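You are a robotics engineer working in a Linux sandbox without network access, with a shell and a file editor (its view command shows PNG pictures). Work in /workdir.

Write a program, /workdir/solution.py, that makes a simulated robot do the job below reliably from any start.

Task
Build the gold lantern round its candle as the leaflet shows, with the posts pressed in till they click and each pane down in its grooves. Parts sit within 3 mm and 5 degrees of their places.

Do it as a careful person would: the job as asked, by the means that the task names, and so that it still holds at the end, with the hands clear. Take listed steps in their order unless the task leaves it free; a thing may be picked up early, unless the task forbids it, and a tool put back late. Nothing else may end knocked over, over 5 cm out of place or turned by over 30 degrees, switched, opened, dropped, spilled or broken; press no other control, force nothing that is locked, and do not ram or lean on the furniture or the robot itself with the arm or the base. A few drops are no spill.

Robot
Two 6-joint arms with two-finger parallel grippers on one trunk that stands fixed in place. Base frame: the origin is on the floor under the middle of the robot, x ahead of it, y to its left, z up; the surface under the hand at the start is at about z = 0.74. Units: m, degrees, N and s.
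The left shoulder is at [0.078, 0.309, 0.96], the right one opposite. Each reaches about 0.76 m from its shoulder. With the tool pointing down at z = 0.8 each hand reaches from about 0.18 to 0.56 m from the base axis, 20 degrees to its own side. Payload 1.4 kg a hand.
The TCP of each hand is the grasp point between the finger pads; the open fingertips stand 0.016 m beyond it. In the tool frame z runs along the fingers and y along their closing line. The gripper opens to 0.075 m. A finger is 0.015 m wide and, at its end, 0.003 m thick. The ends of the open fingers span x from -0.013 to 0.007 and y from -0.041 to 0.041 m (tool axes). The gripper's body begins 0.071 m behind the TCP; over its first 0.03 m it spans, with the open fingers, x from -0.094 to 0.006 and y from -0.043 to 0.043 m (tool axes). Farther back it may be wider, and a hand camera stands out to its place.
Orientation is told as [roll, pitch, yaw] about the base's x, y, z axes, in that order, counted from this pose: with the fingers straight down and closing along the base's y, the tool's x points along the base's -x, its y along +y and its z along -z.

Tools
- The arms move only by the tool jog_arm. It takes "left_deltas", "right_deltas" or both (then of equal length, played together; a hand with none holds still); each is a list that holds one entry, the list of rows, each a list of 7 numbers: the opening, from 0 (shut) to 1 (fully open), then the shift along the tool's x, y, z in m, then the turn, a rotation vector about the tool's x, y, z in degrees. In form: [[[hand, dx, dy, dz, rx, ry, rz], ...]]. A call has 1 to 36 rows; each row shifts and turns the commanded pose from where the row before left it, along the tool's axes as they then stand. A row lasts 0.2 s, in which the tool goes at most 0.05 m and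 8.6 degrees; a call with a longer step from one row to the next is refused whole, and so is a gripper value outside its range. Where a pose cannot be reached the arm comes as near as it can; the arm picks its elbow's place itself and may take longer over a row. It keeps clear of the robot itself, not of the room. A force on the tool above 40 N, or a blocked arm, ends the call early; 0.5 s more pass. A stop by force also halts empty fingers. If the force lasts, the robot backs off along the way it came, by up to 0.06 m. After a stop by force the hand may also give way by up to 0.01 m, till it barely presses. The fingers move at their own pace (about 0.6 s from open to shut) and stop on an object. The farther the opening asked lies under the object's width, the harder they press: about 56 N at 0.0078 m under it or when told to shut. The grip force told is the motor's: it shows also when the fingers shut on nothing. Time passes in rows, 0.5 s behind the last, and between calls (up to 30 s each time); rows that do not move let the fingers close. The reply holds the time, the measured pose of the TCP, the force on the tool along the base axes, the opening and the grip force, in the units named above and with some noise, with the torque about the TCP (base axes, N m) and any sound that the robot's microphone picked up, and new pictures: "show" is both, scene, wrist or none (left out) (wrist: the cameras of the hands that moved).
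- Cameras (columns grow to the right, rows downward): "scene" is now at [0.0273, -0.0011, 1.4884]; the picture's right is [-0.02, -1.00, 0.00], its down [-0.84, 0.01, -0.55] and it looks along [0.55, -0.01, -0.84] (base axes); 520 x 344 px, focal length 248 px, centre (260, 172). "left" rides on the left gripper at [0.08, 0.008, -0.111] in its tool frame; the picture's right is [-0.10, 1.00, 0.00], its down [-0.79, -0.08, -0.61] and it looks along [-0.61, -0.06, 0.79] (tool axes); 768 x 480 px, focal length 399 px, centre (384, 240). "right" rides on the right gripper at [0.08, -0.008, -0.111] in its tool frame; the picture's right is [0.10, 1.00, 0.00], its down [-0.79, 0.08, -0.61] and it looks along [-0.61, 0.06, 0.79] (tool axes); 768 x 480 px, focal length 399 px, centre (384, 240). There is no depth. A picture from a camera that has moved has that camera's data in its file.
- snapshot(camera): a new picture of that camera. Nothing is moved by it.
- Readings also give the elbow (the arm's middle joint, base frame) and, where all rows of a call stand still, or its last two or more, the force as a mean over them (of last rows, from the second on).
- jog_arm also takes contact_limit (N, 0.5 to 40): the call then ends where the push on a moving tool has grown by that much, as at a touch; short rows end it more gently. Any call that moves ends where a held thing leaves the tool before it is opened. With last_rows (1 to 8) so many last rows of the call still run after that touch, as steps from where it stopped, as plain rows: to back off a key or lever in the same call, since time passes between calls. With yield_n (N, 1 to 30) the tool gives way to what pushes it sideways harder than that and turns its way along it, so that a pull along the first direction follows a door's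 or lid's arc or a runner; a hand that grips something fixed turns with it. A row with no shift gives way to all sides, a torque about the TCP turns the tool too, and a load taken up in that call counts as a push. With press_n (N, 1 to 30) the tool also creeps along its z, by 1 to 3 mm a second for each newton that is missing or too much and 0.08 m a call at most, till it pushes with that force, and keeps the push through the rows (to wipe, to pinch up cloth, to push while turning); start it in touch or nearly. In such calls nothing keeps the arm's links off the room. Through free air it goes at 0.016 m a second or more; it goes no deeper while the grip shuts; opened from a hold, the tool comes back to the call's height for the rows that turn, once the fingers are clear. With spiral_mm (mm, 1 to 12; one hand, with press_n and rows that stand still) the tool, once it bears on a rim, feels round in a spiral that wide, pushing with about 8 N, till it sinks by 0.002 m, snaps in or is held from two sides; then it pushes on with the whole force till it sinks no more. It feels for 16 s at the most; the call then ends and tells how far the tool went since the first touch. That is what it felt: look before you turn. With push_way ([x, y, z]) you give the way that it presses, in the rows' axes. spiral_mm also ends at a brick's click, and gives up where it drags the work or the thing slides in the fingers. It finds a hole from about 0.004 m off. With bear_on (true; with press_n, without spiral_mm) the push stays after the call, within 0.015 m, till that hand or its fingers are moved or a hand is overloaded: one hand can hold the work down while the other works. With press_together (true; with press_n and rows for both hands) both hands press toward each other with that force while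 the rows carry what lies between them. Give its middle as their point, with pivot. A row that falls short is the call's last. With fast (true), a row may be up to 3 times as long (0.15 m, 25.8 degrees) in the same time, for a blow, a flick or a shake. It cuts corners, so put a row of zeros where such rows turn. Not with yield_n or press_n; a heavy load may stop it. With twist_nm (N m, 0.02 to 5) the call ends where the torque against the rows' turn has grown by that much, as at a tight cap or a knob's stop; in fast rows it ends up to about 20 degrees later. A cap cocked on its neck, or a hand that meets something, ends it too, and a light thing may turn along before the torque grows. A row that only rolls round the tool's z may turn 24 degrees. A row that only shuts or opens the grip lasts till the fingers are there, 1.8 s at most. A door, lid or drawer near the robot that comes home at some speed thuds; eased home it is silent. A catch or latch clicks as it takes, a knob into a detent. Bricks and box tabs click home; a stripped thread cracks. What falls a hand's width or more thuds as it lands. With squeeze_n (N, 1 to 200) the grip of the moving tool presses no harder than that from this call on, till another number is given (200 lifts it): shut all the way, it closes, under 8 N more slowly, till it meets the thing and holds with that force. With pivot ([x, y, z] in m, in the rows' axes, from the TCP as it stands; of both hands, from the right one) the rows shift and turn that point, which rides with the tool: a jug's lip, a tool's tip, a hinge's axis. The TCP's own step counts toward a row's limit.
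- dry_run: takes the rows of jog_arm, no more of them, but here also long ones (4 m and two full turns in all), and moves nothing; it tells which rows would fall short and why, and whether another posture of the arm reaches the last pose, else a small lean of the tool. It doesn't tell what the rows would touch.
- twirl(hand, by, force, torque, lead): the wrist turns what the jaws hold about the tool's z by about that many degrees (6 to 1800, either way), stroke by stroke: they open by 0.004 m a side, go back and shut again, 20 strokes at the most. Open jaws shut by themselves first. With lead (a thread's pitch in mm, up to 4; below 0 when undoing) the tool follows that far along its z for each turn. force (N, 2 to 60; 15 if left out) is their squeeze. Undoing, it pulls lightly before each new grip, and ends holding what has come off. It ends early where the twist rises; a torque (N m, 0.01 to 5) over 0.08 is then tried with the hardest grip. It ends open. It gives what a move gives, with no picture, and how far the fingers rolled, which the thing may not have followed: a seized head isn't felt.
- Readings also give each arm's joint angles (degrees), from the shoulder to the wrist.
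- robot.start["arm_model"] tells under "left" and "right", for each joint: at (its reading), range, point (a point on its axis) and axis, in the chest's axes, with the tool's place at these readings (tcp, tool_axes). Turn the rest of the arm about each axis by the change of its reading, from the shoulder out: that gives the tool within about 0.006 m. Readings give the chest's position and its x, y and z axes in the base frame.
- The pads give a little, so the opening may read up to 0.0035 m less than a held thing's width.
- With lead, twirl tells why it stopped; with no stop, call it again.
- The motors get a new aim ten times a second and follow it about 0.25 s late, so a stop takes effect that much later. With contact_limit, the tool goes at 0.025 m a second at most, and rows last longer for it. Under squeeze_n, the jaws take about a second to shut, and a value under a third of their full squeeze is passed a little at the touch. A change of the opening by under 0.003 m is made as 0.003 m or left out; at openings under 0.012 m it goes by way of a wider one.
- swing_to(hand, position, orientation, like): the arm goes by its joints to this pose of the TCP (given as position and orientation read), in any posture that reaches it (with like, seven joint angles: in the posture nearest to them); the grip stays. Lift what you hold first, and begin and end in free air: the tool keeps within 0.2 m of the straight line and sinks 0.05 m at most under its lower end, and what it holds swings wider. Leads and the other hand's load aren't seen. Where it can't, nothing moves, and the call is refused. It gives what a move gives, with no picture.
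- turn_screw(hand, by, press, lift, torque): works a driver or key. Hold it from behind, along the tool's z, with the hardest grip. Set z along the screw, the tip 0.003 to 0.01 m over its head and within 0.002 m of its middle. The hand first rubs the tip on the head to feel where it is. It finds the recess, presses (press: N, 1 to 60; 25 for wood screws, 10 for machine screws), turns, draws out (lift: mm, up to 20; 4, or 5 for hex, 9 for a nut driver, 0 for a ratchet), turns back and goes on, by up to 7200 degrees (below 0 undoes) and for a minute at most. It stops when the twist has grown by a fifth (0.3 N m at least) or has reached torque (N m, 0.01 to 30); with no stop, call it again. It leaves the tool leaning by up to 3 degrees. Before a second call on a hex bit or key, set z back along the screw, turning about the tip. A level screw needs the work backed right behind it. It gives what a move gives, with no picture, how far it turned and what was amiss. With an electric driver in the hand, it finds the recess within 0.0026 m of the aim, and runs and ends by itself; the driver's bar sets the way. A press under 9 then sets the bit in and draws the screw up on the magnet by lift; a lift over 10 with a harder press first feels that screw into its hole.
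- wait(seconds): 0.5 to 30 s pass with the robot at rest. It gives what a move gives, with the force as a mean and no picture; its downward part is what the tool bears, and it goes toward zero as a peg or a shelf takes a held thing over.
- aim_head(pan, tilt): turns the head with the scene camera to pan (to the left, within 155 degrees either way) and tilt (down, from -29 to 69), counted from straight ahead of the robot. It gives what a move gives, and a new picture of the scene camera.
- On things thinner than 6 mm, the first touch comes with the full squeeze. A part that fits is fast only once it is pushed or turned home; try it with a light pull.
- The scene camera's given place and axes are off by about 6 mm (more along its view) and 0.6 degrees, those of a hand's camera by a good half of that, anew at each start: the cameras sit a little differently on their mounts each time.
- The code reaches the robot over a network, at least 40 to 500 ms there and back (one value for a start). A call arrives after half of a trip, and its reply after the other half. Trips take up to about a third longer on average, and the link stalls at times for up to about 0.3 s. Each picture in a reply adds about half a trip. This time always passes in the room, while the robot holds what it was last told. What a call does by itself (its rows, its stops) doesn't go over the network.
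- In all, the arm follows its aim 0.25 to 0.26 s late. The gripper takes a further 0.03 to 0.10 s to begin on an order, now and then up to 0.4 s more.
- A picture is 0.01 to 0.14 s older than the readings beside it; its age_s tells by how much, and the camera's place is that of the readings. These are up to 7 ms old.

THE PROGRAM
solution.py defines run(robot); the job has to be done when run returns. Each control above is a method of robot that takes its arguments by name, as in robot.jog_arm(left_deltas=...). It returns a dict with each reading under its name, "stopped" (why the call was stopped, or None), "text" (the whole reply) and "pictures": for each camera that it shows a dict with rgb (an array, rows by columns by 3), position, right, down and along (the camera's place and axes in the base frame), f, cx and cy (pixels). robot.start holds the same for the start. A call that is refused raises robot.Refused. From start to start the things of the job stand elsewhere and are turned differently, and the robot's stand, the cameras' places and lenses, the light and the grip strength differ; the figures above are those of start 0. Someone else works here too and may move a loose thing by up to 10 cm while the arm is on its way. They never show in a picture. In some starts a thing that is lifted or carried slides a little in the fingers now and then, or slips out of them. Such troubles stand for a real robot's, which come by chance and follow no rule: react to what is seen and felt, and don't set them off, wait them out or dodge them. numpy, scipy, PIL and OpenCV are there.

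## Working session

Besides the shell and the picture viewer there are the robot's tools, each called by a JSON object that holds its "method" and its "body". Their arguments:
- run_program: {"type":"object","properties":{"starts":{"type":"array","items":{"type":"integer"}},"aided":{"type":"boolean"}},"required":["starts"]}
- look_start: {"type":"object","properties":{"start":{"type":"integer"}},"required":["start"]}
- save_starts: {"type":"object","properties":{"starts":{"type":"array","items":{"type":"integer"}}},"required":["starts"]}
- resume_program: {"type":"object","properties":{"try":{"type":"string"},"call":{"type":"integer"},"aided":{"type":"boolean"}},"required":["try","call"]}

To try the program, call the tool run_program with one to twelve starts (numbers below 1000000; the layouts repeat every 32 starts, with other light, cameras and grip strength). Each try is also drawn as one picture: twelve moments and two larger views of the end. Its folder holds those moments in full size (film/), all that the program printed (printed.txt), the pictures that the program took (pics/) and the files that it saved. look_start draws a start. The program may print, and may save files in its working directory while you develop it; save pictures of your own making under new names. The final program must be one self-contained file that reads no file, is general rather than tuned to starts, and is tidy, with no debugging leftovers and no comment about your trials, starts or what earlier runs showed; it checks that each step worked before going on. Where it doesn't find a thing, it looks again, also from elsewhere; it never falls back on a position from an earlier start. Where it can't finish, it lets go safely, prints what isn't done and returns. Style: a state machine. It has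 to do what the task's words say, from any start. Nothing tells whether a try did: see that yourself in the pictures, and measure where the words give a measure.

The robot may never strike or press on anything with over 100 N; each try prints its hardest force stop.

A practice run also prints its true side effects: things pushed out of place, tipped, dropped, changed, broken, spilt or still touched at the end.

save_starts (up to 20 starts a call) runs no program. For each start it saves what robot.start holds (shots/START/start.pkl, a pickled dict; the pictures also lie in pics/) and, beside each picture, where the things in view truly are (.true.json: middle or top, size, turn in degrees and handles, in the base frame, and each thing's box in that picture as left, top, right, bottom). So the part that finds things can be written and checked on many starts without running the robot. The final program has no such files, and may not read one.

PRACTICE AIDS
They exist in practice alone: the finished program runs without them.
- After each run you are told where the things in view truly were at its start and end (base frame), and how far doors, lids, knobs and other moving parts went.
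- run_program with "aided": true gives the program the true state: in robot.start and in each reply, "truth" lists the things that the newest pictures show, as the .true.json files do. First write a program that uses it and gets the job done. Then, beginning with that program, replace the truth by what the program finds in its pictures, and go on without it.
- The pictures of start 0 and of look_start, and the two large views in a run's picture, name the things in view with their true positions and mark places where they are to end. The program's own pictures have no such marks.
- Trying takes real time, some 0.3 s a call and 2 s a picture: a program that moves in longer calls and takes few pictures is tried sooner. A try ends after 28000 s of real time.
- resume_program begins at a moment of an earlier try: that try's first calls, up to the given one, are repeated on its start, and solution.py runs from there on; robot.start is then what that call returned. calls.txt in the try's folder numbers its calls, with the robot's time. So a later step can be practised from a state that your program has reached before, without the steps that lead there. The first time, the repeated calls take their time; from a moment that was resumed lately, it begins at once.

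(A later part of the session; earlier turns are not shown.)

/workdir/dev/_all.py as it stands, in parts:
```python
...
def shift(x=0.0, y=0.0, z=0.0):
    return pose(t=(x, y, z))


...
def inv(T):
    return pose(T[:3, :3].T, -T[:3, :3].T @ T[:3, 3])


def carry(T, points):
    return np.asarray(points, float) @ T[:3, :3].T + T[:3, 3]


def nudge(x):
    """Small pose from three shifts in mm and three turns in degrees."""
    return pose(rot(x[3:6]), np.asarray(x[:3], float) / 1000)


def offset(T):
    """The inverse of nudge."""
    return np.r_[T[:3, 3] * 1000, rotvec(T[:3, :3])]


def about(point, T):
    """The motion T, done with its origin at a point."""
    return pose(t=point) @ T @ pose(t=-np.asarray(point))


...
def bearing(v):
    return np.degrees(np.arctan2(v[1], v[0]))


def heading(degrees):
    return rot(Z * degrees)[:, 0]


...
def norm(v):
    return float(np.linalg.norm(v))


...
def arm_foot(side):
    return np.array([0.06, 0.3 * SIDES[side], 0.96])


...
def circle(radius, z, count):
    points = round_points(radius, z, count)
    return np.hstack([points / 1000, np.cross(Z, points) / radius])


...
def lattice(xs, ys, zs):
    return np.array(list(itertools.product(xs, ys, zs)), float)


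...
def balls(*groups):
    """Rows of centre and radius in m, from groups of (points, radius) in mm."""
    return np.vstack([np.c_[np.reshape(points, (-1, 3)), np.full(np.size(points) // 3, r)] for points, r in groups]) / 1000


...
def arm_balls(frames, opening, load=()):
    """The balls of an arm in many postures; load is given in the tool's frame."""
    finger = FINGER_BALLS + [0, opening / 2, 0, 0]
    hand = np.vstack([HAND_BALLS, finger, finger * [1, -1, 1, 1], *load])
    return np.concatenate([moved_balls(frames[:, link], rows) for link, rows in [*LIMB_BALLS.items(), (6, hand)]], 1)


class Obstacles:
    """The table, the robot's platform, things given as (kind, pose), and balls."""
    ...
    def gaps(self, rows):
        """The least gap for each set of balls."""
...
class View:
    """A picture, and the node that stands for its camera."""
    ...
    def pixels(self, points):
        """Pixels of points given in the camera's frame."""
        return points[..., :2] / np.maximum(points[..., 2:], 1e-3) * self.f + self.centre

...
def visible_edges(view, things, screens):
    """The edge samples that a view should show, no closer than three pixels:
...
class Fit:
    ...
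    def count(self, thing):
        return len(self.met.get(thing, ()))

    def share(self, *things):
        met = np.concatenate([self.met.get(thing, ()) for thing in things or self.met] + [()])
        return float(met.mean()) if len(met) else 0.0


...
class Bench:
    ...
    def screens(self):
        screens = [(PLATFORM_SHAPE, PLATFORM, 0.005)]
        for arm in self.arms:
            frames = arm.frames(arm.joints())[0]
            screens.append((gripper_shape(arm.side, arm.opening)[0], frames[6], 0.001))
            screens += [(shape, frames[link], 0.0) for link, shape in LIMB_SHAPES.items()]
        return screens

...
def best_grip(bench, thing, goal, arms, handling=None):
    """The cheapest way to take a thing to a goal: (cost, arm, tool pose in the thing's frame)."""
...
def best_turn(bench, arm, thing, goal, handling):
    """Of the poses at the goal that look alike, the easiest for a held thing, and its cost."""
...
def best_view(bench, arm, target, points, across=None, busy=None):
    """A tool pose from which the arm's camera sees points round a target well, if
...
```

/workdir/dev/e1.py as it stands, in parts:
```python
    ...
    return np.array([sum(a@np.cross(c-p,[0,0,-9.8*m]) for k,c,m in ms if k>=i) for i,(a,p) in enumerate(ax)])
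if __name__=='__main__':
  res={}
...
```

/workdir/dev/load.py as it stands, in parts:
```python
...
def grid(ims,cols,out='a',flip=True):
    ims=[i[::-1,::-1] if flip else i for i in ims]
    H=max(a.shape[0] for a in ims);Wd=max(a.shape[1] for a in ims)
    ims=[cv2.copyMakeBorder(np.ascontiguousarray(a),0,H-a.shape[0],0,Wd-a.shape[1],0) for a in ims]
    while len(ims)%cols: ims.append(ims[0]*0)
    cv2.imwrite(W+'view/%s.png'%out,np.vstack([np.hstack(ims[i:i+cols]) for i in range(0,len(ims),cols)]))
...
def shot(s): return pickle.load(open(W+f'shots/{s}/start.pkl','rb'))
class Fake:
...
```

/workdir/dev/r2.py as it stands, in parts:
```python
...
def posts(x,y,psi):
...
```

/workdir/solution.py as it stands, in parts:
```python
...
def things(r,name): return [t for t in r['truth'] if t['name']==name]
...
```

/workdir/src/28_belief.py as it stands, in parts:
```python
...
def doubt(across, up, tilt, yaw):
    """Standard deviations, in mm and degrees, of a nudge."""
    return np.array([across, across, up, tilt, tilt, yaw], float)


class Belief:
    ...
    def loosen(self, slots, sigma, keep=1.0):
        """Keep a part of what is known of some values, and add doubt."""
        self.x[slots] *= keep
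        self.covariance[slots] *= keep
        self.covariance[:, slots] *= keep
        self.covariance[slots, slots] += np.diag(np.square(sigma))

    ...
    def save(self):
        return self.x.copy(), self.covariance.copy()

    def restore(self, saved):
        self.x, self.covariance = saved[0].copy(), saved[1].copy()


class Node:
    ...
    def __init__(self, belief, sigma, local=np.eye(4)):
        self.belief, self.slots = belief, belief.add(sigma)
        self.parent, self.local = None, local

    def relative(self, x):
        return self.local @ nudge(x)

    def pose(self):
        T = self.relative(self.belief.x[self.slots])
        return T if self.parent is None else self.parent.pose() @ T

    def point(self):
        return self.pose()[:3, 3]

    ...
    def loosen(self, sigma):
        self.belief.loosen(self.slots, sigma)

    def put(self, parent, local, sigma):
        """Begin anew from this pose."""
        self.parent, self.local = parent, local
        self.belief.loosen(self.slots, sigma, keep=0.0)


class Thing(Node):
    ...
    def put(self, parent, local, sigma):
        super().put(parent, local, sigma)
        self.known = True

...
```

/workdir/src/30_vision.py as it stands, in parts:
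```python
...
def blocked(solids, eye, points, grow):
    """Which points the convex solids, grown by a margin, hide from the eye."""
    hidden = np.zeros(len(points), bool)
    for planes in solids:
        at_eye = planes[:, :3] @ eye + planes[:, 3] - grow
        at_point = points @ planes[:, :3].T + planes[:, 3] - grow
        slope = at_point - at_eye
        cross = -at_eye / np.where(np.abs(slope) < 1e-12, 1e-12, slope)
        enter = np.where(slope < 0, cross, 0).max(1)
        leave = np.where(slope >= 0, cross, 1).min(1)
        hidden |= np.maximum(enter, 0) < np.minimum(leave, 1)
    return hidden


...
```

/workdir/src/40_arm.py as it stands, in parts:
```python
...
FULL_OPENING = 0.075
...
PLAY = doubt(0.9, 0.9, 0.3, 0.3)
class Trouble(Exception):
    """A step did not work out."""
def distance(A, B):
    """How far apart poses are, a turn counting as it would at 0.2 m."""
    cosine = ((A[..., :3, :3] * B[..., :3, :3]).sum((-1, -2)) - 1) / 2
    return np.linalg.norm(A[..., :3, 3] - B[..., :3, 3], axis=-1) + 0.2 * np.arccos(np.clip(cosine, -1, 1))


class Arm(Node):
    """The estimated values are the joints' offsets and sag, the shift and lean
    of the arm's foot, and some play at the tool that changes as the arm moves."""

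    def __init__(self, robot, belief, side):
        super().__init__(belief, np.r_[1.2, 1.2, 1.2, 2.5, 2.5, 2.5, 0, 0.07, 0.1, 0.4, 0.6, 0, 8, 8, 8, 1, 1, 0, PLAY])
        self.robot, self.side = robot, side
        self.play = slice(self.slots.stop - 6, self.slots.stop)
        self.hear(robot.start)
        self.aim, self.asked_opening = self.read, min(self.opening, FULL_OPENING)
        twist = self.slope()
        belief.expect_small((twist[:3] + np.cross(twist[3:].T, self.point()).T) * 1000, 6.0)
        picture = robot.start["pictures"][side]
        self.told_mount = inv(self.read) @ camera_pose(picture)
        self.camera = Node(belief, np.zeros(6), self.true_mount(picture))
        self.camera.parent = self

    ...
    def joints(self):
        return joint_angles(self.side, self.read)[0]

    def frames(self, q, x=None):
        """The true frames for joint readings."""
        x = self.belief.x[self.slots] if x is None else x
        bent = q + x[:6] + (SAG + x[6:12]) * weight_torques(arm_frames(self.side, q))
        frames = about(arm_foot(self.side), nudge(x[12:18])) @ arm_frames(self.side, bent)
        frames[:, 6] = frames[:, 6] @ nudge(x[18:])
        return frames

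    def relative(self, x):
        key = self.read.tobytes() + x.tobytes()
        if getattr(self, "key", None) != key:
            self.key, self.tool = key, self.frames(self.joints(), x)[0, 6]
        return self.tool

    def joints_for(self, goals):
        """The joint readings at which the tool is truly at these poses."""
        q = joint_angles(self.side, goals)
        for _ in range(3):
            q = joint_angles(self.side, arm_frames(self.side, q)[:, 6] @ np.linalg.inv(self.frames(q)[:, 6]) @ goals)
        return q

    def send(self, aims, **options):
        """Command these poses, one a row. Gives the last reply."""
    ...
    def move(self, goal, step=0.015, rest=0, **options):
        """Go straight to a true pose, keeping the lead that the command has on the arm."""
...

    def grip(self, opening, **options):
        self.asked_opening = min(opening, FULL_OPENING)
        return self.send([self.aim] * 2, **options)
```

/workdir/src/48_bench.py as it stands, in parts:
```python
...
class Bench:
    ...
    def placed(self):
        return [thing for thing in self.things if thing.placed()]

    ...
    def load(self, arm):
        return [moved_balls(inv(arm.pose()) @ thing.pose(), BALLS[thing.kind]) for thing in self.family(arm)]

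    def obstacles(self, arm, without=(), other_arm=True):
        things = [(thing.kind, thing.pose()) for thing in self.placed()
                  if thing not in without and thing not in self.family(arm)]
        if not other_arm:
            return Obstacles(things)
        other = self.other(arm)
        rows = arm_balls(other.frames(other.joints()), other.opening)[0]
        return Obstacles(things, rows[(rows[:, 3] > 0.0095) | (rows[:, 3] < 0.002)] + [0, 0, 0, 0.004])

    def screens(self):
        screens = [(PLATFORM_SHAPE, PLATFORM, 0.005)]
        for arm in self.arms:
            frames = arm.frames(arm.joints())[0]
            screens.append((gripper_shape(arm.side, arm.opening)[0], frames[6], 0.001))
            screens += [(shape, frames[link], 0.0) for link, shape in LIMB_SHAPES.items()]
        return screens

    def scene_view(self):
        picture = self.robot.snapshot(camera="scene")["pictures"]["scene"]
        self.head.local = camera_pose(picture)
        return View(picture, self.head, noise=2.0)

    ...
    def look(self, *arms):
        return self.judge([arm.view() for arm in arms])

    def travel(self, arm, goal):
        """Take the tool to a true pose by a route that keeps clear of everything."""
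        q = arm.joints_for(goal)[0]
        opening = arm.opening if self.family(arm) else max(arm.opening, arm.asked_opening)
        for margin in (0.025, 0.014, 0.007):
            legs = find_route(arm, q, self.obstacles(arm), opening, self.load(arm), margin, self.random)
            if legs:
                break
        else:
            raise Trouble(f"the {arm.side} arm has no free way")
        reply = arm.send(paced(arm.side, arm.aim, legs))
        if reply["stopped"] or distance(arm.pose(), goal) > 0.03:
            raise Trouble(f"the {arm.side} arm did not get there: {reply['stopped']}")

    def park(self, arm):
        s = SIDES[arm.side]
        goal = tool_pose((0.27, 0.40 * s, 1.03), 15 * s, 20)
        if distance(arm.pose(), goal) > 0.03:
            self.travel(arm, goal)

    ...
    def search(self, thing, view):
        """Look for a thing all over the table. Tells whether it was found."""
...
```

```bash
cd /workdir; cat dev/lib1.py dev/exp6.py; cat runs/009_start2/calls.txt | head -20; head -c 3000 runs/009_start2/printed.txt; ls runs/009_start2 runs/009_start2/pics | head -40; cat shots/0/pics/000_scene.true.json | head -c 2500
```

```text
import pickle,time,os
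def R2rpy(R): return Rot.from_matrix(R@R0).as_euler('xyz',degrees=True)
def Rz(a): return Rot.from_euler('z',a,degrees=True).as_matrix()
def Ry(a): return Rot.from_euler('y',a,degrees=True).as_matrix()
def Rx(a): return Rot.from_euler('x',a,degrees=True).as_matrix()
def tool(yaw,tilt=0,side=0): return Rz(yaw)@Ry(-tilt)@Rx(side)@R0
LOG=[]
class A:
    def __init__(s,robot,side):
        s.r=robot;s.side=side;s.last=robot.start;s.g=1.0
        s.p=np.array(s.last[side+'_position']);s.R=rpy2R(s.last[side+'_orientation'])
    def az(s,p): return np.degrees(np.arctan2(p[1]-(.3 if s.side=='left' else -.3),p[0]-.06))
    def meas(s): return np.array(s.last[s.side+'_position']),rpy2R(s.last[s.side+'_orientation'])
    def rows(s,p,R,step=0.04,rstep=8):
        p0,Ra=s.p,s.R
        rv=Rot.from_matrix(Ra.T@R).as_rotvec(degrees=True)
        n=int(max(1,np.ceil(np.linalg.norm(p-p0)/step),np.ceil(np.linalg.norm(rv)/rstep)))
        out=[];Rc=Ra
        for i in range(n):
            out.append([s.g,*(Rc.T@(p-p0)/n),*(rv/n)])
            Rc=Rc@Rot.from_rotvec(rv/n,degrees=True).as_matrix()
            if margin(s.side,p0+(p-p0)*(i+1)/n,Rc)<1: print('UNREACHABLE',p,R2rpy(R),ik(s.side,p0+(p-p0)*(i+1)/n,Rc)); return None
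        return [[float(x) for x in r] for r in out]
    def go(s,p,R=None,step=0.04,hold=0,rebase=False,**k):
        if rebase: s.p,s.R=s.meas()
        R=s.R if R is None else R
        p=np.array(p,float)
        rows=s.rows(p,R,step)
        if rows is None: return None
        rows+=[[s.g,0,0,0,0,0,0]]*hold
        while rows:
            s.last=s.r.jog_arm(**{s.side+'_deltas':[rows[:36]]},**k); rows=rows[36:]
        s.p,s.R=p,R
        l=s.last;pm,Rm=s.meas()
        extra=[x for x in l['text'].split('\n') if not x.startswith(('left_','right_','chest','head','t:','right joints','left joints'))]
        print(s.side[0],'cmd',np.round(p,4),'err',np.round((pm-p)*1000,1),np.round(Rot.from_matrix(Rm@R.T).as_rotvec(degrees=True),1),'F',l[s.side+'_ft_force'],'op',l[s.side+'_opening'],l[s.side+'_gripper_force'],l['stopped'],'t',l['t'],extra or '')
        return l
    def grip(s,g,**k):
        s.g=g; return s.go(s.p,**k)
    def snap(s,cam=None,tag=''):
        r=s.r.snapshot(camera=cam or s.side); d=dict(r);d['tag']=tag;d['last']={k:v for k,v in s.last.items() if k!='pictures'};LOG.append(d);return r
def save(): pickle.dump(LOG,open('log.pkl','wb'))
def things(r,name): return [t for t in r['truth'] if t['name']==name]
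def run(robot):
    L,Rr=A(robot,'left'),A(robot,'right')
    rng=np.random.default_rng(1)
    for a,s in((L,1),(Rr,-1)): a.go([.25,.42*s,1.02],tool(0,25))
    robot.aim_head(pan=0,tilt=52)
    r=L.snap('scene','scene')
    T={t['name']:np.array(t['centre']) for t in r['truth']}
    for a,s,names in((L,1,['lantern base','lantern roof','post block']),(Rr,-1,['lantern base','slotted block','lantern roof'])):
        n=0
        for k in range(400):
            c=T[names[(0,0,1,2)[n%4]]]
            yaw=a.az(c)+rng.uniform(-60,60);R=tool(yaw,rng.uniform(0,35),rng.uniform(-25,25))
            dist=rng.uniform(.22,.38)
            along=R@np.array([-.61,0,.79]);down=R@np.array([-.79,0,-.61])
            p=c-dist*(along-.22*down)-R@np.array([.08,0,-.11])
            if p[2]<.915 or p[0]<.2 or p[1]>.45 or p[1]<-.45 or p[0]>.52 or margin(a.side,p,R)<8: continue
            import io,contextlib
            with contextlib.redirect_stdout(io.StringIO()): ok=a.rows(p,R)
            if ok is None: continue
            a.go(p,R);a.snap(tag=names[(0,0,1,2)[n%4]]);n+=1
            if n==16:break
        a.go([.25,.42*s,1.02],tool(0,25))
    save()
1 1.4 s jog_arm
2 2.8 s jog_arm
3 4.1 s aim_head
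4 4.3 s snapshot
5 7.2 s jog_arm
6 7.4 s snapshot
7 8.7 s jog_arm
8 8.8 s snapshot
9 11.0 s jog_arm
10 11.1 s snapshot
l cmd [0.25 0.42 1.02] err [ 0.5 -0.1 -0.2] [0.3 0.3 0.2] F [0.6, 1.0, 0.3] op 0.075 0.0 None t 1.4 
r cmd [ 0.25 -0.42  1.02] err [ 1.2 -1.9  0.1] [-0.1  0.2 -0. ] F [0.1, 0.1, 0.2] op 0.075 0.1 None t 2.8 
l cmd [ 0.2779 -0.0118  0.9745] err [-1.5  0.8  1. ] [ 0.4 -0.2 -0.2] F [-1.3, 2.0, -0.9] op 0.075 0.2 None t 7.2 
l cmd [0.2345 0.0227 0.9201] err [-0.4 -0.5  0.6] [0.1 0.1 0.1] F [1.2, -1.8, 0.6] op 0.075 0.0 None t 8.7 
l cmd [0.2581 0.1425 0.9499] err [-0.1  0.8 -1.6] [ 0.5 -0.2 -0.2] F [1.2, -1.0, 1.4] op 0.075 0.1 None t 11.0 
Traceback (most recent call last):
  File "solution.py", line 81, in run
    c=T[names[(0,0,1,2)[n%4]]]
      ~^^^^^^^^^^^^^^^^^^^^^^^
KeyError: 'post block'
runs/009_start2:
calls.txt
film
film.png
pics
printed.txt
solution.py

runs/009_start2/pics:
000_left.json
000_left.png
000_right.json
000_right.png
000_scene.json
000_scene.png
003_scene.json
003_scene.png
004_scene.json
004_scene.png
006_left.json
006_left.png
008_left.json
008_left.png
011_left.json
011_left.png
{"time_s": 0.0, "things": [{"name": "lantern base", "centre": [0.507, -0.085, 0.754], "size": [0.136, 0.136, 0.029], "yaw": 8.0, "tilt": 0, "foot_top_z": [0.74, 0.769], "box": [262, 153, 299, 191]}, {"name": "lantern candle", "centre": [0.47, 0.077, 0.78], "size": [0.04, 0.04, 0.08], "yaw": 45.0, "tilt": 0, "foot_top_z": [0.74, 0.82], "box": [231, 167, 244, 187]}, {"name": "lantern roof", "centre": [0.458, 0.224, 0.776], "size": [0.127, 0.127, 0.072], "yaw": -162.0, "tilt": 0, "foot_top_z": [0.74, 0.812], "box": [173, 164, 218, 207]}, {"name": "trellis pane", "centre": [0.307, -0.315, 0.804], "size": [0.085, 0.004, 0.117], "yaw": -96.0, "tilt": 0, "foot_top_z":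 [0.746, 0.863], "box": [350, 207, 393, 224]}, {"name": "trellis pane", "centre": [0.357, -0.32, 0.804], "size": [0.085, 0.004, 0.117], "yaw": -96.0, "tilt": 0, "foot_top_z": [0.746, 0.863], "box": [355, 191, 389, 209]}, {"name": "trellis pane", "centre": [0.407, -0.325, 0.804], "size": [0.085, 0.004, 0.117], "yaw": -96.0, "tilt": 0, "foot_top_z": [0.746, 0.863], "box": [348, 177, 386, 194]}, {"name": "trellis pane", "centre": [0.456, -0.33, 0.804], "size": [0.085, 0.004, 0.117], "yaw": -96.0, "tilt": 0, "foot_top_z": [0.746, 0.863], "box": [354, 162, 383, 182]}, {"name": "lantern post", "centre": [0.635, 0.245, 0.813], "size": [0.018, 0.018, 0.133], "yaw": -90.0, "tilt": 0, "foot_top_z": [0.747, 0.88], "box": [184, 117, 197, 144]}, {"name": "lantern post", "centre": [0.636, 0.185, 0.813], "size": [0.018, 0.018, 0.133], "yaw": -90.0, "tilt": 0, "foot_top_z": [0.747, 0.88], "box": [202, 117, 213, 143]}, {"name": "lantern post", "centre": [0.636, 0.125, 0.813], "size": [0.018, 0.018, 0.133], "yaw": -90.0, "tilt": 0, "foot_top_z": [0.747, 0.88], "box": [220, 116, 229, 143]}, {"name": "lantern post", "centre": [0.636, 0.065, 0.813], "size": [0.018, 0.018, 0.133], "yaw": -90.0, "tilt": 0, "foot_top_z": [0.747, 0.88], "box": [238, 116, 245, 143]}, {"name": "slotted block", "centre": [0.382, -0.323, 0.753], "size": [0.11, 0.19, 0.026], "yaw": -96.0, "tilt": 0, "foot_top_z": [0.74, 0.766], "box": [341, 175, 384, 233]}]}
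```

View /workdir/start0/pics/000_scene.png

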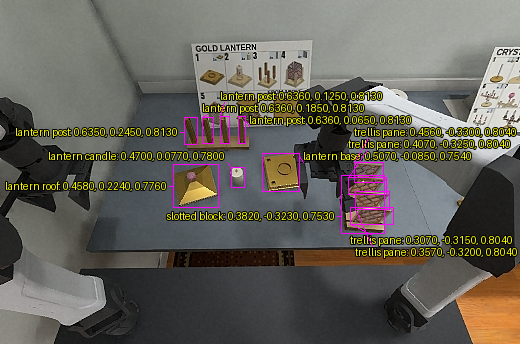

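View /workdir/runs/008_start6/film.png

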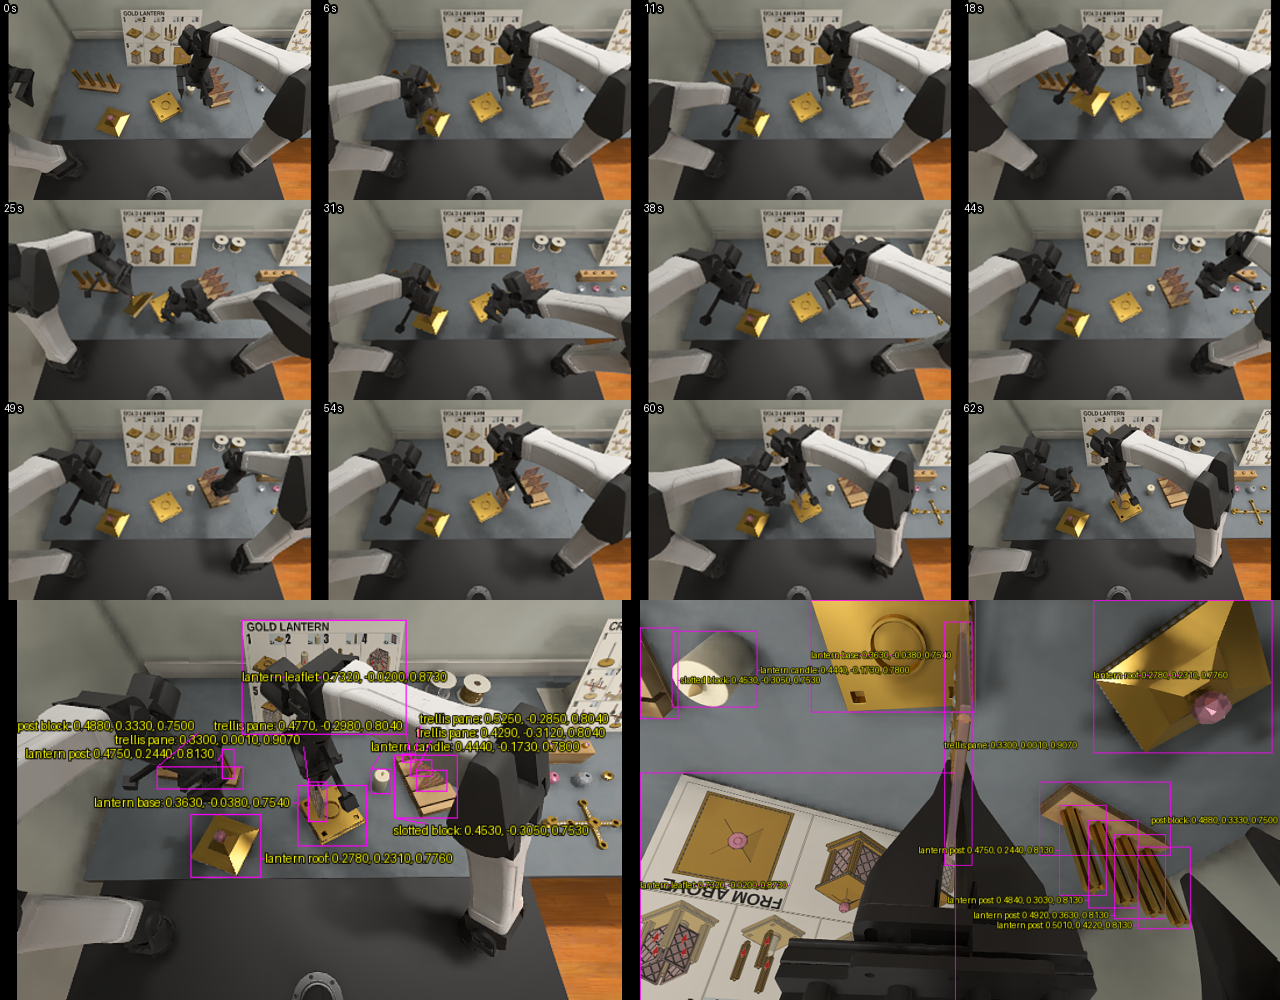

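```bash
cd /workdir; python - <<'E'
import re
p='src/28_belief.py';s=open(p).read()
s=s.replace('''        self.parent, self.local = None, local

    def relative(self, x):
        return self.local @ nudge(x)
''','''        self.parent, self.local, self.pivot = None, local, np.zeros(3)

    def relative(self, x):
        return self.local @ about(self.pivot, nudge(x))
''')
s=s.replace('''    def put(self, parent, local, sigma):
        """Begin anew from this pose."""
        self.parent, self.local = parent, local
        self.belief.loosen(self.slots, sigma, keep=0.0)

''','')
s=s.replace('''    def put(self, parent, local, sigma):
        super().put(parent, local, sigma)
        self.known = True
''','''    def put(self, parent, local, sigma, pivot=np.zeros(3)):
        """Begin anew from this pose, with the doubt about a pivot in the thing's frame."""
        self.parent, self.local, self.pivot, self.known = parent, local, pivot, True
        self.belief.loosen(self.slots, sigma, keep=0.0)
''')
open(p,'w').write(s)
E
cat > src/56_skills.py <<'E'
# --------------------------------------------------------------------------
# Taking things and setting them in
# --------------------------------------------------------------------------
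def see(bench, wanted, *arms):
    """Look with these hands, and insist that the wanted things show where they should."""
    for _ in range(2):
        seen, _ = bench.look(*arms)
        lost = [thing for thing in wanted if thing not in seen]
        if not lost:
            return
    raise Trouble(f"the {lost[0].kind} is not seen where it should be")


def make_room(bench, arm, tools):
    """Send the other arm away if it is near these poses of this arm."""
    rows = arm_balls(arm.frames(arm.joints_for(np.array(tools))), FULL_OPENING, bench.load(arm))
    if Obstacles([], bench.other(arm).balls(), table=False).gaps(rows).min() < 0.012:
        bench.park(bench.other(arm))


def take(bench, arm, thing, hold, handling):
    """Grip a thing with the tool at hold, given in the thing's frame."""
    def short_of(length):
        return thing.pose() @ hold @ shift(z=-length)

    arm.asked_opening = handling.opening
    for _ in range(3):
        make_room(bench, arm, [short_of(handling.back), short_of(0)])
        bench.travel(arm, short_of(handling.back))
        see(bench, [thing], arm)
        if distance(arm.pose(), short_of(handling.back)) < 0.015:
            break
    arm.settle(short_of(handling.back - 0.012), 0.002)
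    see(bench, [thing], arm)
    arm.settle(short_of(0), 0.001)
    see(bench, [thing], arm)
    arm.settle(short_of(0), 0.001)
    arm.grip(0.0)
    if not -0.004 < arm.opening - handling.width < 0.002 or arm.opening < 0.0015:
        raise Trouble(f"the fingers missed the {thing.kind}")


def attach(arm, thing, hold, sigma):
    """From now on the thing rides with the hand, centred between the fingers."""
    slip = offset(inv(thing.pose() @ hold) @ arm.pose()) * [1, 0, 1, 0, 1, 0]
    hold = hold @ nudge(slip)
    thing.put(arm, inv(hold), sigma, (hold @ PAD)[:3, 3])


def tool_for(arm, thing, goal):
    """Where the tool is when the thing that it holds is at the goal."""
    return goal @ inv(thing.pose()) @ arm.pose()


def watch(bench, arm, target, points, across, tools):
    """Bring the other hand to where it sees this arm's work. Gives the arms to look with."""
    other = bench.other(arm)
    goal = best_view(bench, other, target, points, across, (np.array(tools), bench.load(arm)))
    if goal is None:
        make_room(bench, arm, tools)
        return [arm]
    other.asked_opening = FULL_OPENING
    if distance(other.pose(), goal) > 0.01:
        bench.travel(other, goal)
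        bench.look(other)
    return [arm, other]


def align(bench, arm, thing, goal, eyes, tolerance):
    """Steer a held thing to the pose that goal() gives, till the pictures agree."""
    for _ in range(6):
        arm.settle(tool_for(arm, thing, goal()), tolerance * 0.6, inv(arm.pose()) @ thing.pose())
        see(bench, [thing], *eyes)
        if miss(thing.pose(), goal()) < tolerance:
            return
    if miss(thing.pose(), goal()) > 2 * tolerance:
        raise Trouble(f"the {thing.kind} does not come to rest over its place")


E
python - <<'E'
p='/workdir/src/40_arm.py';s=open(p).read()
s=s.replace('''class Arm(Node):''','''def miss(A, B):
    """How far a part is from a pose. Sideways counts most."""
    x, y, z, *turn = offset(inv(B) @ A)
    return norm([x, y, z / 2, *np.multiply(turn, 0.6)]) / 1000


class Arm(Node):''')
s=s.replace('''    def grip(self, opening, **options):''','''    def settle(self, goal, tolerance, part=np.eye(4)):
        """Move, and make up for friction till a part, given in the tool's frame, is close enough."""
        for _ in range(6):
            if miss(self.pose() @ part, goal @ part) < tolerance:
                break
            if self.move(goal, step=0.01)["stopped"]:
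                raise Trouble(f"the {self.side} arm was stopped")

    def grip(self, opening, **options):''')
s=s.replace('''    def relative(self, x):
        key''','''    def balls(self):
        rows = arm_balls(self.frames(self.joints()), self.opening)[0]
        return rows[(rows[:, 3] > 0.0095) | (rows[:, 3] < 0.002)] + [0, 0, 0, 0.004]

    def relative(self, x):
        key''')
open(p,'w').write(s)
p='/workdir/src/48_bench.py';s=open(p).read()
a=s.index("        if not other_arm:");b=s.index("    def screens")
s=s[:a]+"        return Obstacles(things, self.other(arm).balls() if other_arm else ())\n\n"+s[b:]
open(p,'w').write(s)
E
cat > dev/tail.py <<'E'

# ======================= development harness =======================
import pickle,time,os,sys
np.set_printoptions(precision=2,suppress=True,linewidth=170)
LOGF=open('log.txt','w',buffering=1)
def log(*a): print(*a,file=LOGF)
class Tap:
    def __init__(s,r): s.r=r;s.start=r.start;s.Refused=r.Refused;s.n=0;s.truth=None;s.last=None
    def __getattr__(s,name):
        f=getattr(s.r,name)
        def call(**k):
            rep=f(**k);s.n+=1;s.last=rep
            if 'truth' in rep: s.truth=rep['truth']
            if name=='snapshot': s.pics.append((s.n,k['camera']))
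            elif name in('jog_arm','wait'):
                side='left' if 'left_deltas' in k else 'right';rows=np.array(k.get(side+'_deltas',[[[0]*7]])[0])
                extra=[x for x in rep['text'].split('\n') if not x.startswith(('left_','right_','chest','head','t:','right joints','left joints'))]
                log('%4d'%s.n,'t%.1f'%rep['t'],side[0],len(rows),'rows sum',np.round(rows[:,1:4].sum(0)*1000,1),'at',np.round(np.array(rep[side+'_position'])*1000,1),'F',rep[side+'_ft_force'],'op',rep[side+'_opening'],rep['stopped'] or '',extra or '',{a:b for a,b in k.items() if 'deltas' not in a} or '')
            return rep
        return call
    pics=[]
def nodes_of(B): return B.things+B.arms+[a.camera for a in B.arms]+[B.head]
def dump_state(B):
    N=nodes_of(B)
    return dict(b=B.belief.save(),n=[(None if n.parent is None else N.index(n.parent),n.local,n.pivot,getattr(n,'known',None)) for n in N],
      arms=[{k:getattr(a,k) for k in('read','aim','opening','asked_opening','told_mount','squeeze','force')} for a in B.arms])
def load_state(B,d):
    N=nodes_of(B);B.belief.restore(d['b'])
    for n,(p,l,pv,kn) in zip(N,d['n']):
        n.parent=None if p is None else N[p];n.local=l;n.pivot=pv
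        if kn is not None: n.known=kn
    for a,v in zip(B.arms,d['arms']): a.__dict__.update(v)
def label(B,t): return t.kind.replace(' block','B')+(str((B.posts+B.panes).index(t)%4) if t in B.posts+B.panes else '')
_judge=Bench.judge;_fit=Bench.fit
def fit_(B,views,things=None):
    B.last_fit=_fit(B,views,things);return B.last_fit
def judge_(B,views):
    t=time.process_time();before=dump_state(B);old={th:th.pose() for th in B.placed()}
    seen,missing=_judge(B,views);f=B.last_fit;R=B.robot
    pics=R.pics[-len(views):]
    pickle.dump(dict(before=before,after=dump_state(B),pics=pics),open('look_%03d.pkl'%R.n,'wb'))
    log('%4d'%R.n,'LOOK',' '.join(c[0] for _,c in pics),' '.join('%s:%d/%.2f'%(label(B,th),f.count(th),f.share(th)) for th in f.met if f.count(th)),'MISSING' if missing else '',[label(B,m) for m in missing] or '','%.1fs'%(time.process_time()-t))
    return seen,missing
Bench.judge=judge_;Bench.fit=fit_
_settle=Arm.settle
def settle_(a,goal,tol,part=np.eye(4)):
    n=a.robot.n;_settle(a,goal,tol,part)
    log('     settle',a.robot.n-n,'calls, left',offset(inv(goal@part)@a.pose()@part))
Arm.settle=settle_
_miss=miss
def miss(A,B):
    if sys._getframe(1).f_code.co_name=='align': log('     align',offset(inv(B)@A))
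    return _miss(A,B)
E
cat > dev/mk.sh <<'E'
#!/bin/bash
# mk.sh [extra files]: build solution.py with the harness
cd /workdir; cat src/*.py dev/tail.py "$@" > solution.py; python -c "import ast;ast.parse(open('solution.py').read())"
E
chmod +x dev/mk.sh
cat > dev/x1.py <<'E'
def run(robot):
    robot=Tap(robot);B=Bench(robot)
    robot.aim_head(pan=0,tilt=52)
    for a in B.arms: B.park(a)
    v=B.scene_view()
    for th in B.things[:5]: print(th.kind,B.search(th,v),th.point())
    for a in B.arms: B.look(a)
    c,arm,hold=best_grip(B,B.candle,B.base.pose()@CANDLE_PLACE,B.arms);print(c,arm.side)
    H=HANDLING['candle'];th=B.candle
    take(B,arm,th,hold,H);attach(arm,th,hold,doubt(1,1,1.5,1))
    arm.move(shift(z=H.lift)@arm.pose());see(B,[th],arm)
    turn,c=best_turn(B,arm,th,B.base.pose()@CANDLE_PLACE,H)
    goal=lambda h=H.rise: B.base.pose()@CANDLE_PLACE@turn@shift(z=h)
    tools=[tool_for(arm,th,goal()),tool_for(arm,th,goal(0))]
    make_room(B,arm,tools);B.travel(arm,tools[0]);see(B,[th,B.base],arm)
    align(B,arm,th,lambda:goal(.013),[arm],.001)
    arm.move(tool_for(arm,th,goal(-.002)),step=.004,contact_limit=8)
    see(B,[th],arm);print('candle',offset(inv(goal(0))@th.pose()))
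    arm.grip(H.opening);th.put(B.base,CANDLE_PLACE,doubt(2,1,1,0));arm.move(arm.pose()@shift(z=-H.back));see(B,[th],arm)
    print('candle',B.belief.x[th.slots])
    H=HANDLING['post'];th=B.posts[0];place=max(SOCKETS,key=lambda S:norm((B.base.pose()@S)[:2,3]-arm_foot('left')[:2]))
    c,arm,hold=best_grip(B,th,B.base.pose()@place,B.arms);print(c,arm.side)
    take(B,arm,th,hold,H);attach(arm,th,hold,doubt(1,1,1.5,1))
    arm.move(shift(z=H.lift)@arm.pose());see(B,[th],arm)
    turn,c=best_turn(B,arm,th,B.base.pose()@place,H)
    goal=lambda h=H.rise: B.base.pose()@place@turn@shift(z=h)
    tools=[tool_for(arm,th,goal()),tool_for(arm,th,goal(0))]
    make_room(B,arm,tools);B.travel(arm,tools[0]);see(B,[th,B.base],arm)
    eyes=watch(B,arm,goal(0)[:3,3],carry(goal(0),lattice((-.011,.011),(-.011,.011),(.002,.015,.04))),heading(bearing(goal(0)[:3,3]-arm.camera.point())),tools)
    align(B,arm,th,lambda:goal(.018),eyes,.0007)
    pickle.dump(dump_state(B),open('state_%d.pkl'%robot.n,'wb'))
    for h in(.010,.004,0,-.003,-.006,-.01,-.014):
        lead=arm.aim
        r=arm.send([shift(z=-.002*(k+1))@lead for k in range(3)])
        th.loosen(doubt(.3,.5,.3,.3));B.base.loosen(doubt(.5,0,0,.5));B.belief.loosen(arm.play,PLAY)
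        B.look(*eyes);log('   post',offset(inv(goal(0))@th.pose()))
        if r['stopped']: break
    print(r.keys())
    arm.grip(H.opening);arm.move(arm.pose()@shift(z=-H.back));th.put(B.base,place,doubt(1,2,1,1));B.look(*eyes)
    print('post',B.belief.x[th.slots])
E
dev/mk.sh dev/x1.py
```

```text
(no output)
```

{"method": "run_program", "body": {"starts": [6], "aided": true}}

```text
start 6: the program crashed; ended at 16 s after 9 calls; force stops 0; side effects: none; picture: runs/010_start6/film.png
truly, at the start (base frame, m): lantern base middle [0.363, -0.038, 0.754], turned -152.0 degrees; lantern candle middle [0.444, -0.173, 0.78], turned 25.0 degrees; lantern roof middle [0.279, 0.23, 0.776], turned -21.0 degrees; trellis pane middle [0.381, -0.325, 0.804], turned -74.0 degrees; trellis pane middle [0.429, -0.312, 0.804], turned -74.0 degrees; trellis pane middle [0.477, -0.298, 0.804], turned -74.0 degrees; trellis pane middle [0.525, -0.285, 0.804], turned -74.0 degrees; lantern post middle [0.501, 0.422, 0.813], turned -98.0 degrees; lantern post middle [0.492, 0.363, 0.813], turned -98.0 degrees; lantern post middle [0.484, 0.303, 0.813], turned -98.0 degrees; lantern post middle [0.475, 0.244, 0.813], turned -98.0 degrees; slotted block middle [0.453, -0.305, 0.753], turned -74.0 degrees; post block middle [0.488, 0.333, 0.75], turned -98.0 degrees
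truly, at the end (base frame, m): lantern base middle [0.363, -0.038, 0.754], turned -152.0 degrees; lantern candle middle [0.444, -0.173, 0.78], turned 25.0 degrees; lantern roof middle [0.279, 0.23, 0.776], turned -21.0 degrees; trellis pane middle [0.381, -0.325, 0.804], turned -74.0 degrees; trellis pane middle [0.429, -0.312, 0.804], turned -74.0 degrees; trellis pane middle [0.477, -0.298, 0.804], turned -74.0 degrees; trellis pane middle [0.525, -0.285, 0.804], turned -74.0 degrees; lantern post middle [0.501, 0.422, 0.813], turned -98.0 degrees; lantern post middle [0.492, 0.363, 0.813], turned -98.0 degrees; lantern post middle [0.484, 0.303, 0.813], turned -98.0 degrees; lantern post middle [0.475, 0.244, 0.813], turned -98.0 degrees; slotted block middle [0.453, -0.305, 0.753], turned -74.0 degrees; lantern leaflet middle [0.732, -0.02, 0.873], turned -90.0 degrees; post block middle [0.488, 0.333, 0.75], turned -98.0 degrees
base True [ 0.34 -0.03  0.74]
roof True [0.26 0.24 0.74]
post block True [0.47 0.34 0.74]
pane block True [ 0.43 -0.3   0.74]
candle True [ 0.43 -0.17  0.74]
0.0 right
Traceback (most recent call last):
  File "solution.py", line 1456, in run
    take(B,arm,th,hold,H);attach(arm,th,hold,doubt(1,1,1.5,1))
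    ~~~~^^^^^^^^^^^^^^^^^
  File "solution.py", line 1344, in take
    see(bench, [thing], arm)
    ~~~^^^^^^^^^^^^^^^^^^^^^
  File "solution.py", line 1325, in see
    raise Trouble(f"the {lost[0].kind} is not seen where it should be")
<run_path>.Trouble: the candle is not seen where it should be
```

```bash
cd /workdir; cat runs/010_start6/log.txt; cat > dev/v.py <<'E'
from load import *
import _all
src=open(W+'dev/tail.py').read()
exec(src[src.index('def nodes_of'):src.index('_judge=')])
def rundir(r): return sorted(glob.glob(W+'runs/%03d_*'%int(str(r).split('_')[0])+(str(r).split('_')[1] if '_' in str(r) else '')))[0]
def picture(d,n,cam):
    j=json.load(open(f'{d}/pics/{n:03d}_{cam}.json'));j=j.get('camera',j) if isinstance(j.get('camera'),dict) else j
    rgb=cv2.imread(f'{d}/pics/{n:03d}_{cam}.png')[...,::-1].copy()
    return dict(j,rgb=rgb)
_B=[]
def bench0():
    if not _B: _B.append(Bench(Fake(shot(0))))
    return _B[0]
def open_look(r,n,when='before'):
    d=rundir(r);L=pickle.load(open(f'{d}/look_{n:03d}.pkl','rb'));B=bench0();load_state(B,L[when])
    P=[picture(d,k,c) for k,c in L['pics']]
    V=[View(p,B.head,2.0) if c=='scene' else View(p,getattr(B,c).camera) for p,(k,c) in zip(P,L['pics'])]
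    return B,V,P,L
def overlay(B,v,p,z=1,box=None,col=(0,255,0),im=None):
    if im is None:
        im=p['rgb'][...,::-1].copy()
        if box: im=im[box[1]:box[3],box[0]:box[2]]
        im=cv2.resize(im,None,fx=z,fy=z,interpolation=cv2.INTER_CUBIC)
    pts,_,num=visible_edges(v,B.placed(),B.screens())
    for u in v.pixels(carry(inv(v.camera.pose()),pts)):
        u=(u+.5-(box[:2] if box else 0))*z-.5
        cv2.circle(im,(int(u[0]*16),int(u[1]*16)),12 if z<2 else 18,col,-1,cv2.LINE_AA,4)
    return im
def around(B,v,point,half):
    u=v.pixels(carry(inv(v.camera.pose()),point));u=np.clip(u,half,v.size-half).astype(int)
    return (u[0]-half[0],u[1]-half[1],u[0]+half[0],u[1]+half[1])
if __name__=='__main__':
    # v.py run n[,n..] [thing[:dz] zoom]
    r=sys.argv[1];ims=[]
    for n in map(int,sys.argv[2].split(',')):
        B,V,P,L=open_look(r,n,'after')
        for v,p in zip(V,P):
            box,z=None,1
            if len(sys.argv)>3:
                name,_,dz=sys.argv[3].partition(':');z=float(sys.argv[4]);th=[t for t in B.things if label(B,t)==name][0]
                box=around(B,v,carry(th.pose(),[0,0,float(dz or 0)/1000]),np.array([int(320/z),int(240/z)]))
            im=overlay(B,v,p,z,box)
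            ims.append(im if v.camera is B.head else im[::-1,::-1])
    grid(ims,min(2,len(ims)),flip=False)
E
cat runs/010_start6/pics/008_right.json; cd dev; python v.py 10 5,6,8,9
```

```text
   2 t3.5 l 6 rows sum [-14.8 -71.  -14.4] at [ 271.1  401.3 1031.9] F [-0.2, 0.6, 0.3] op 0.075   
   3 t6.7 r 12 rows sum [  -7.2 -274.9  -85.2] at [ 271.5 -400.7 1032.2] F [1.3, 0.8, 0.1] op 0.075   
   5 LOOK l postB:122/1.00 post0:122/0.90 post1:102/0.99 post2:100/0.96 post3:116/0.91   0.1s
   6 LOOK r    0.0s
   7 t15.2 r 16 rows sum [-86.4 225.2 217. ] at [ 411.4 -169.9  849.6] F [-0.6, -1.6, 0.9] op 0.075   
   8 LOOK r    0.0s
   9 LOOK r    0.0scat: runs/010_start6/pics/008_right.json: No such file or directory
Traceback (most recent call last):
  File "/workdir/dev/v.py", line 36, in <module>
    B,V,P,L=open_look(r,n,'after')
            ~~~~~~~~~^^^^^^^^^^^^^
  File "/workdir/dev/v.py", line 16, in open_look
    P=[picture(d,k,c) for k,c in L['pics']]
       ~~~~~~~^^^^^^^
  File "/workdir/dev/v.py", line 7, in picture
    j=json.load(open(f'{d}/pics/{n:03d}_{cam}.json'));j=j.get('camera',j) if isinstance(j.get('camera'),dict) else j
                ~~~~^^^^^^^^^^^^^^^^^^^^^^^^^^^^^^^^
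FileNotFoundError: [Errno 2] No such file or directory: '/workdir/runs/010_start6/pics/005_left.json'
```

```bash
cd /workdir; ls runs/010_start6 runs/010_start6/pics; cat runs/010_start6/calls.txt; cat runs/010_start6/pics/000_right.json
```

```text
runs/010_start6:
calls.txt
film
film.png
log.txt
look_005.pkl
look_006.pkl
look_008.pkl
look_009.pkl
pics
printed.txt
solution.py

runs/010_start6/pics:
000_left.json
000_left.png
000_right.json
000_right.png
000_scene.json
000_scene.png
001_scene.json
001_scene.png
005_scene.json
005_scene.png
006_left.json
006_left.png
007_right.json
007_right.png
010_right.json
010_right.png
011_right.json
011_right.png
1 1.4 s aim_head
2 3.5 s jog_arm
3 6.7 s jog_arm
4 6.9 s snapshot
5 9.7 s snapshot
6 10.3 s snapshot
7 15.2 s jog_arm
8 15.5 s snapshot
9 15.9 s snapshot
{"position": [0.2251, -0.1394, 1.0755], "right": [-0.0993, 0.9951, 0.0041], "down": [0.7884, 0.0761, 0.6103], "along": [0.607, 0.0638, -0.7921], "f": 399.2, "cx": 384.0, "cy": 240.0, "age_s": 0.115}
```

```bash
cd /workdir; python - <<'E'
p='/workdir/src/30_vision.py';s=open(p).read()
s=s.replace('''        hidden |= np.maximum(enter, 0) < np.minimum(leave, 1)''','''        hidden |= (enter > 0) & (enter < np.minimum(leave, 1))''')
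open(p,'w').write(s)
p='/workdir/dev/v.py';s=open(p).read()
s=s.replace('''    j=json.load(open(f'{d}/pics/{n:03d}_{cam}.json'));j=j.get('camera',j) if isinstance(j.get('camera'),dict) else j
    rgb=cv2.imread(f'{d}/pics/{n:03d}_{cam}.png')[...,::-1].copy()
''','''    f=sorted((f for f in glob.glob(d+'/pics/*.png') if not os.path.basename(f).startswith('000')),key=lambda f:int(os.path.basename(f).split('_')[0]))[n]
    assert cam in f,(f,cam)
    j=json.load(open(f[:-4]+'.json'));rgb=cv2.imread(f)[...,::-1].copy()
''')
open(p,'w').write(s)
p='/workdir/dev/tail.py';s=open(p).read()
s=s.replace("if name=='snapshot': s.pics.append((s.n,k['camera']))","if name in('snapshot','aim_head'): s.pics.append((len(s.pics),k.get('camera','scene')))")
open(p,'w').write(s)
E
cd dev; python - <<'E'
from v import *
L=pickle.load(open(rundir(10)+'/look_008.pkl','rb'));B=bench0();load_state(B,L['before'])
for a in B.arms: print(a.camera.local[:3,3]*1000)
E
cd ..; dev/mk.sh dev/x1.py
```

```text
[  80.14   10.77 -111.26]
[  85.92   -6.73 -116.98]
```

{"method": "run_program", "body": {"starts": [6], "aided": true}}

```text
start 6: the program ran to its end; ended at 118 s after 103 calls; force stops 0; side effects: none; picture: runs/011_start6/film.png
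truly, at the start (base frame, m): lantern base middle [0.363, -0.038, 0.754], turned -152.0 degrees; lantern candle middle [0.444, -0.173, 0.78], turned 25.0 degrees; lantern roof middle [0.279, 0.23, 0.776], turned -21.0 degrees; trellis pane middle [0.381, -0.325, 0.804], turned -74.0 degrees; trellis pane middle [0.429, -0.312, 0.804], turned -74.0 degrees; trellis pane middle [0.477, -0.298, 0.804], turned -74.0 degrees; trellis pane middle [0.525, -0.285, 0.804], turned -74.0 degrees; lantern post middle [0.501, 0.422, 0.813], turned -98.0 degrees; lantern post middle [0.492, 0.363, 0.813], turned -98.0 degrees; lantern post middle [0.484, 0.303, 0.813], turned -98.0 degrees; lantern post middle [0.475, 0.244, 0.813], turned -98.0 degrees; slotted block middle [0.453, -0.305, 0.753], turned -74.0 degrees; post block middle [0.488, 0.333, 0.75], turned -98.0 degrees
truly, at the end (base frame, m): lantern base middle [0.363, -0.038, 0.754], turned -152.0 degrees; lantern candle middle [0.363, -0.039, 0.8], turned 21.0 degrees; lantern roof middle [0.279, 0.23, 0.776], turned -21.0 degrees; trellis pane middle [0.381, -0.325, 0.804], turned -74.0 degrees; trellis pane middle [0.429, -0.312, 0.804], turned -74.0 degrees; trellis pane middle [0.477, -0.298, 0.804], turned -74.0 degrees; trellis pane middle [0.525, -0.285, 0.804], turned -74.0 degrees; lantern post middle [0.501, 0.422, 0.813], turned -99.0 degrees; lantern post middle [0.492, 0.363, 0.813], turned -99.0 degrees; lantern post middle [0.484, 0.304, 0.813], turned -99.0 degrees; lantern post middle [0.428, -0.057, 0.815], turned -151.0 degrees; slotted block middle [0.453, -0.305, 0.753], turned -74.0 degrees; lantern leaflet middle [0.732, -0.02, 0.873], turned -90.0 degrees; post block middle [0.488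, 0.333, 0.75], turned -99.0 degrees
base True [ 0.34 -0.03  0.74]
roof True [0.26 0.24 0.74]
post block True [0.47 0.34 0.74]
pane block True [ 0.43 -0.3   0.74]
candle True [ 0.43 -0.17  0.74]
0.0 right
candle [ 1.2  -0.68  0.98 -0.24 -0.39 -0.08]
candle [-0.62 -0.41  0.4   0.01 -0.05  0.  ]
0.051991146166404587 left
dict_keys(['stopped', 'text', 't', 'left_position', 'left_orientation', 'left_ft_force', 'left_moment', 'left_opening', 'left_gripper_force', 'left_joint angles', 'left_elbow', 'right_position', 'right_orientation', 'right_ft_force', 'right_moment', 'right_opening', 'right_gripper_force', 'right_joint angles', 'right_elbow', "left joints allow a turn about the tool's z of", 'chest position', 'chest axes', 'head pan, tilt', 'truth', 'pictures'])
post [-0.1   0.32  1.77 -0.22  0.05 -0.25]
```

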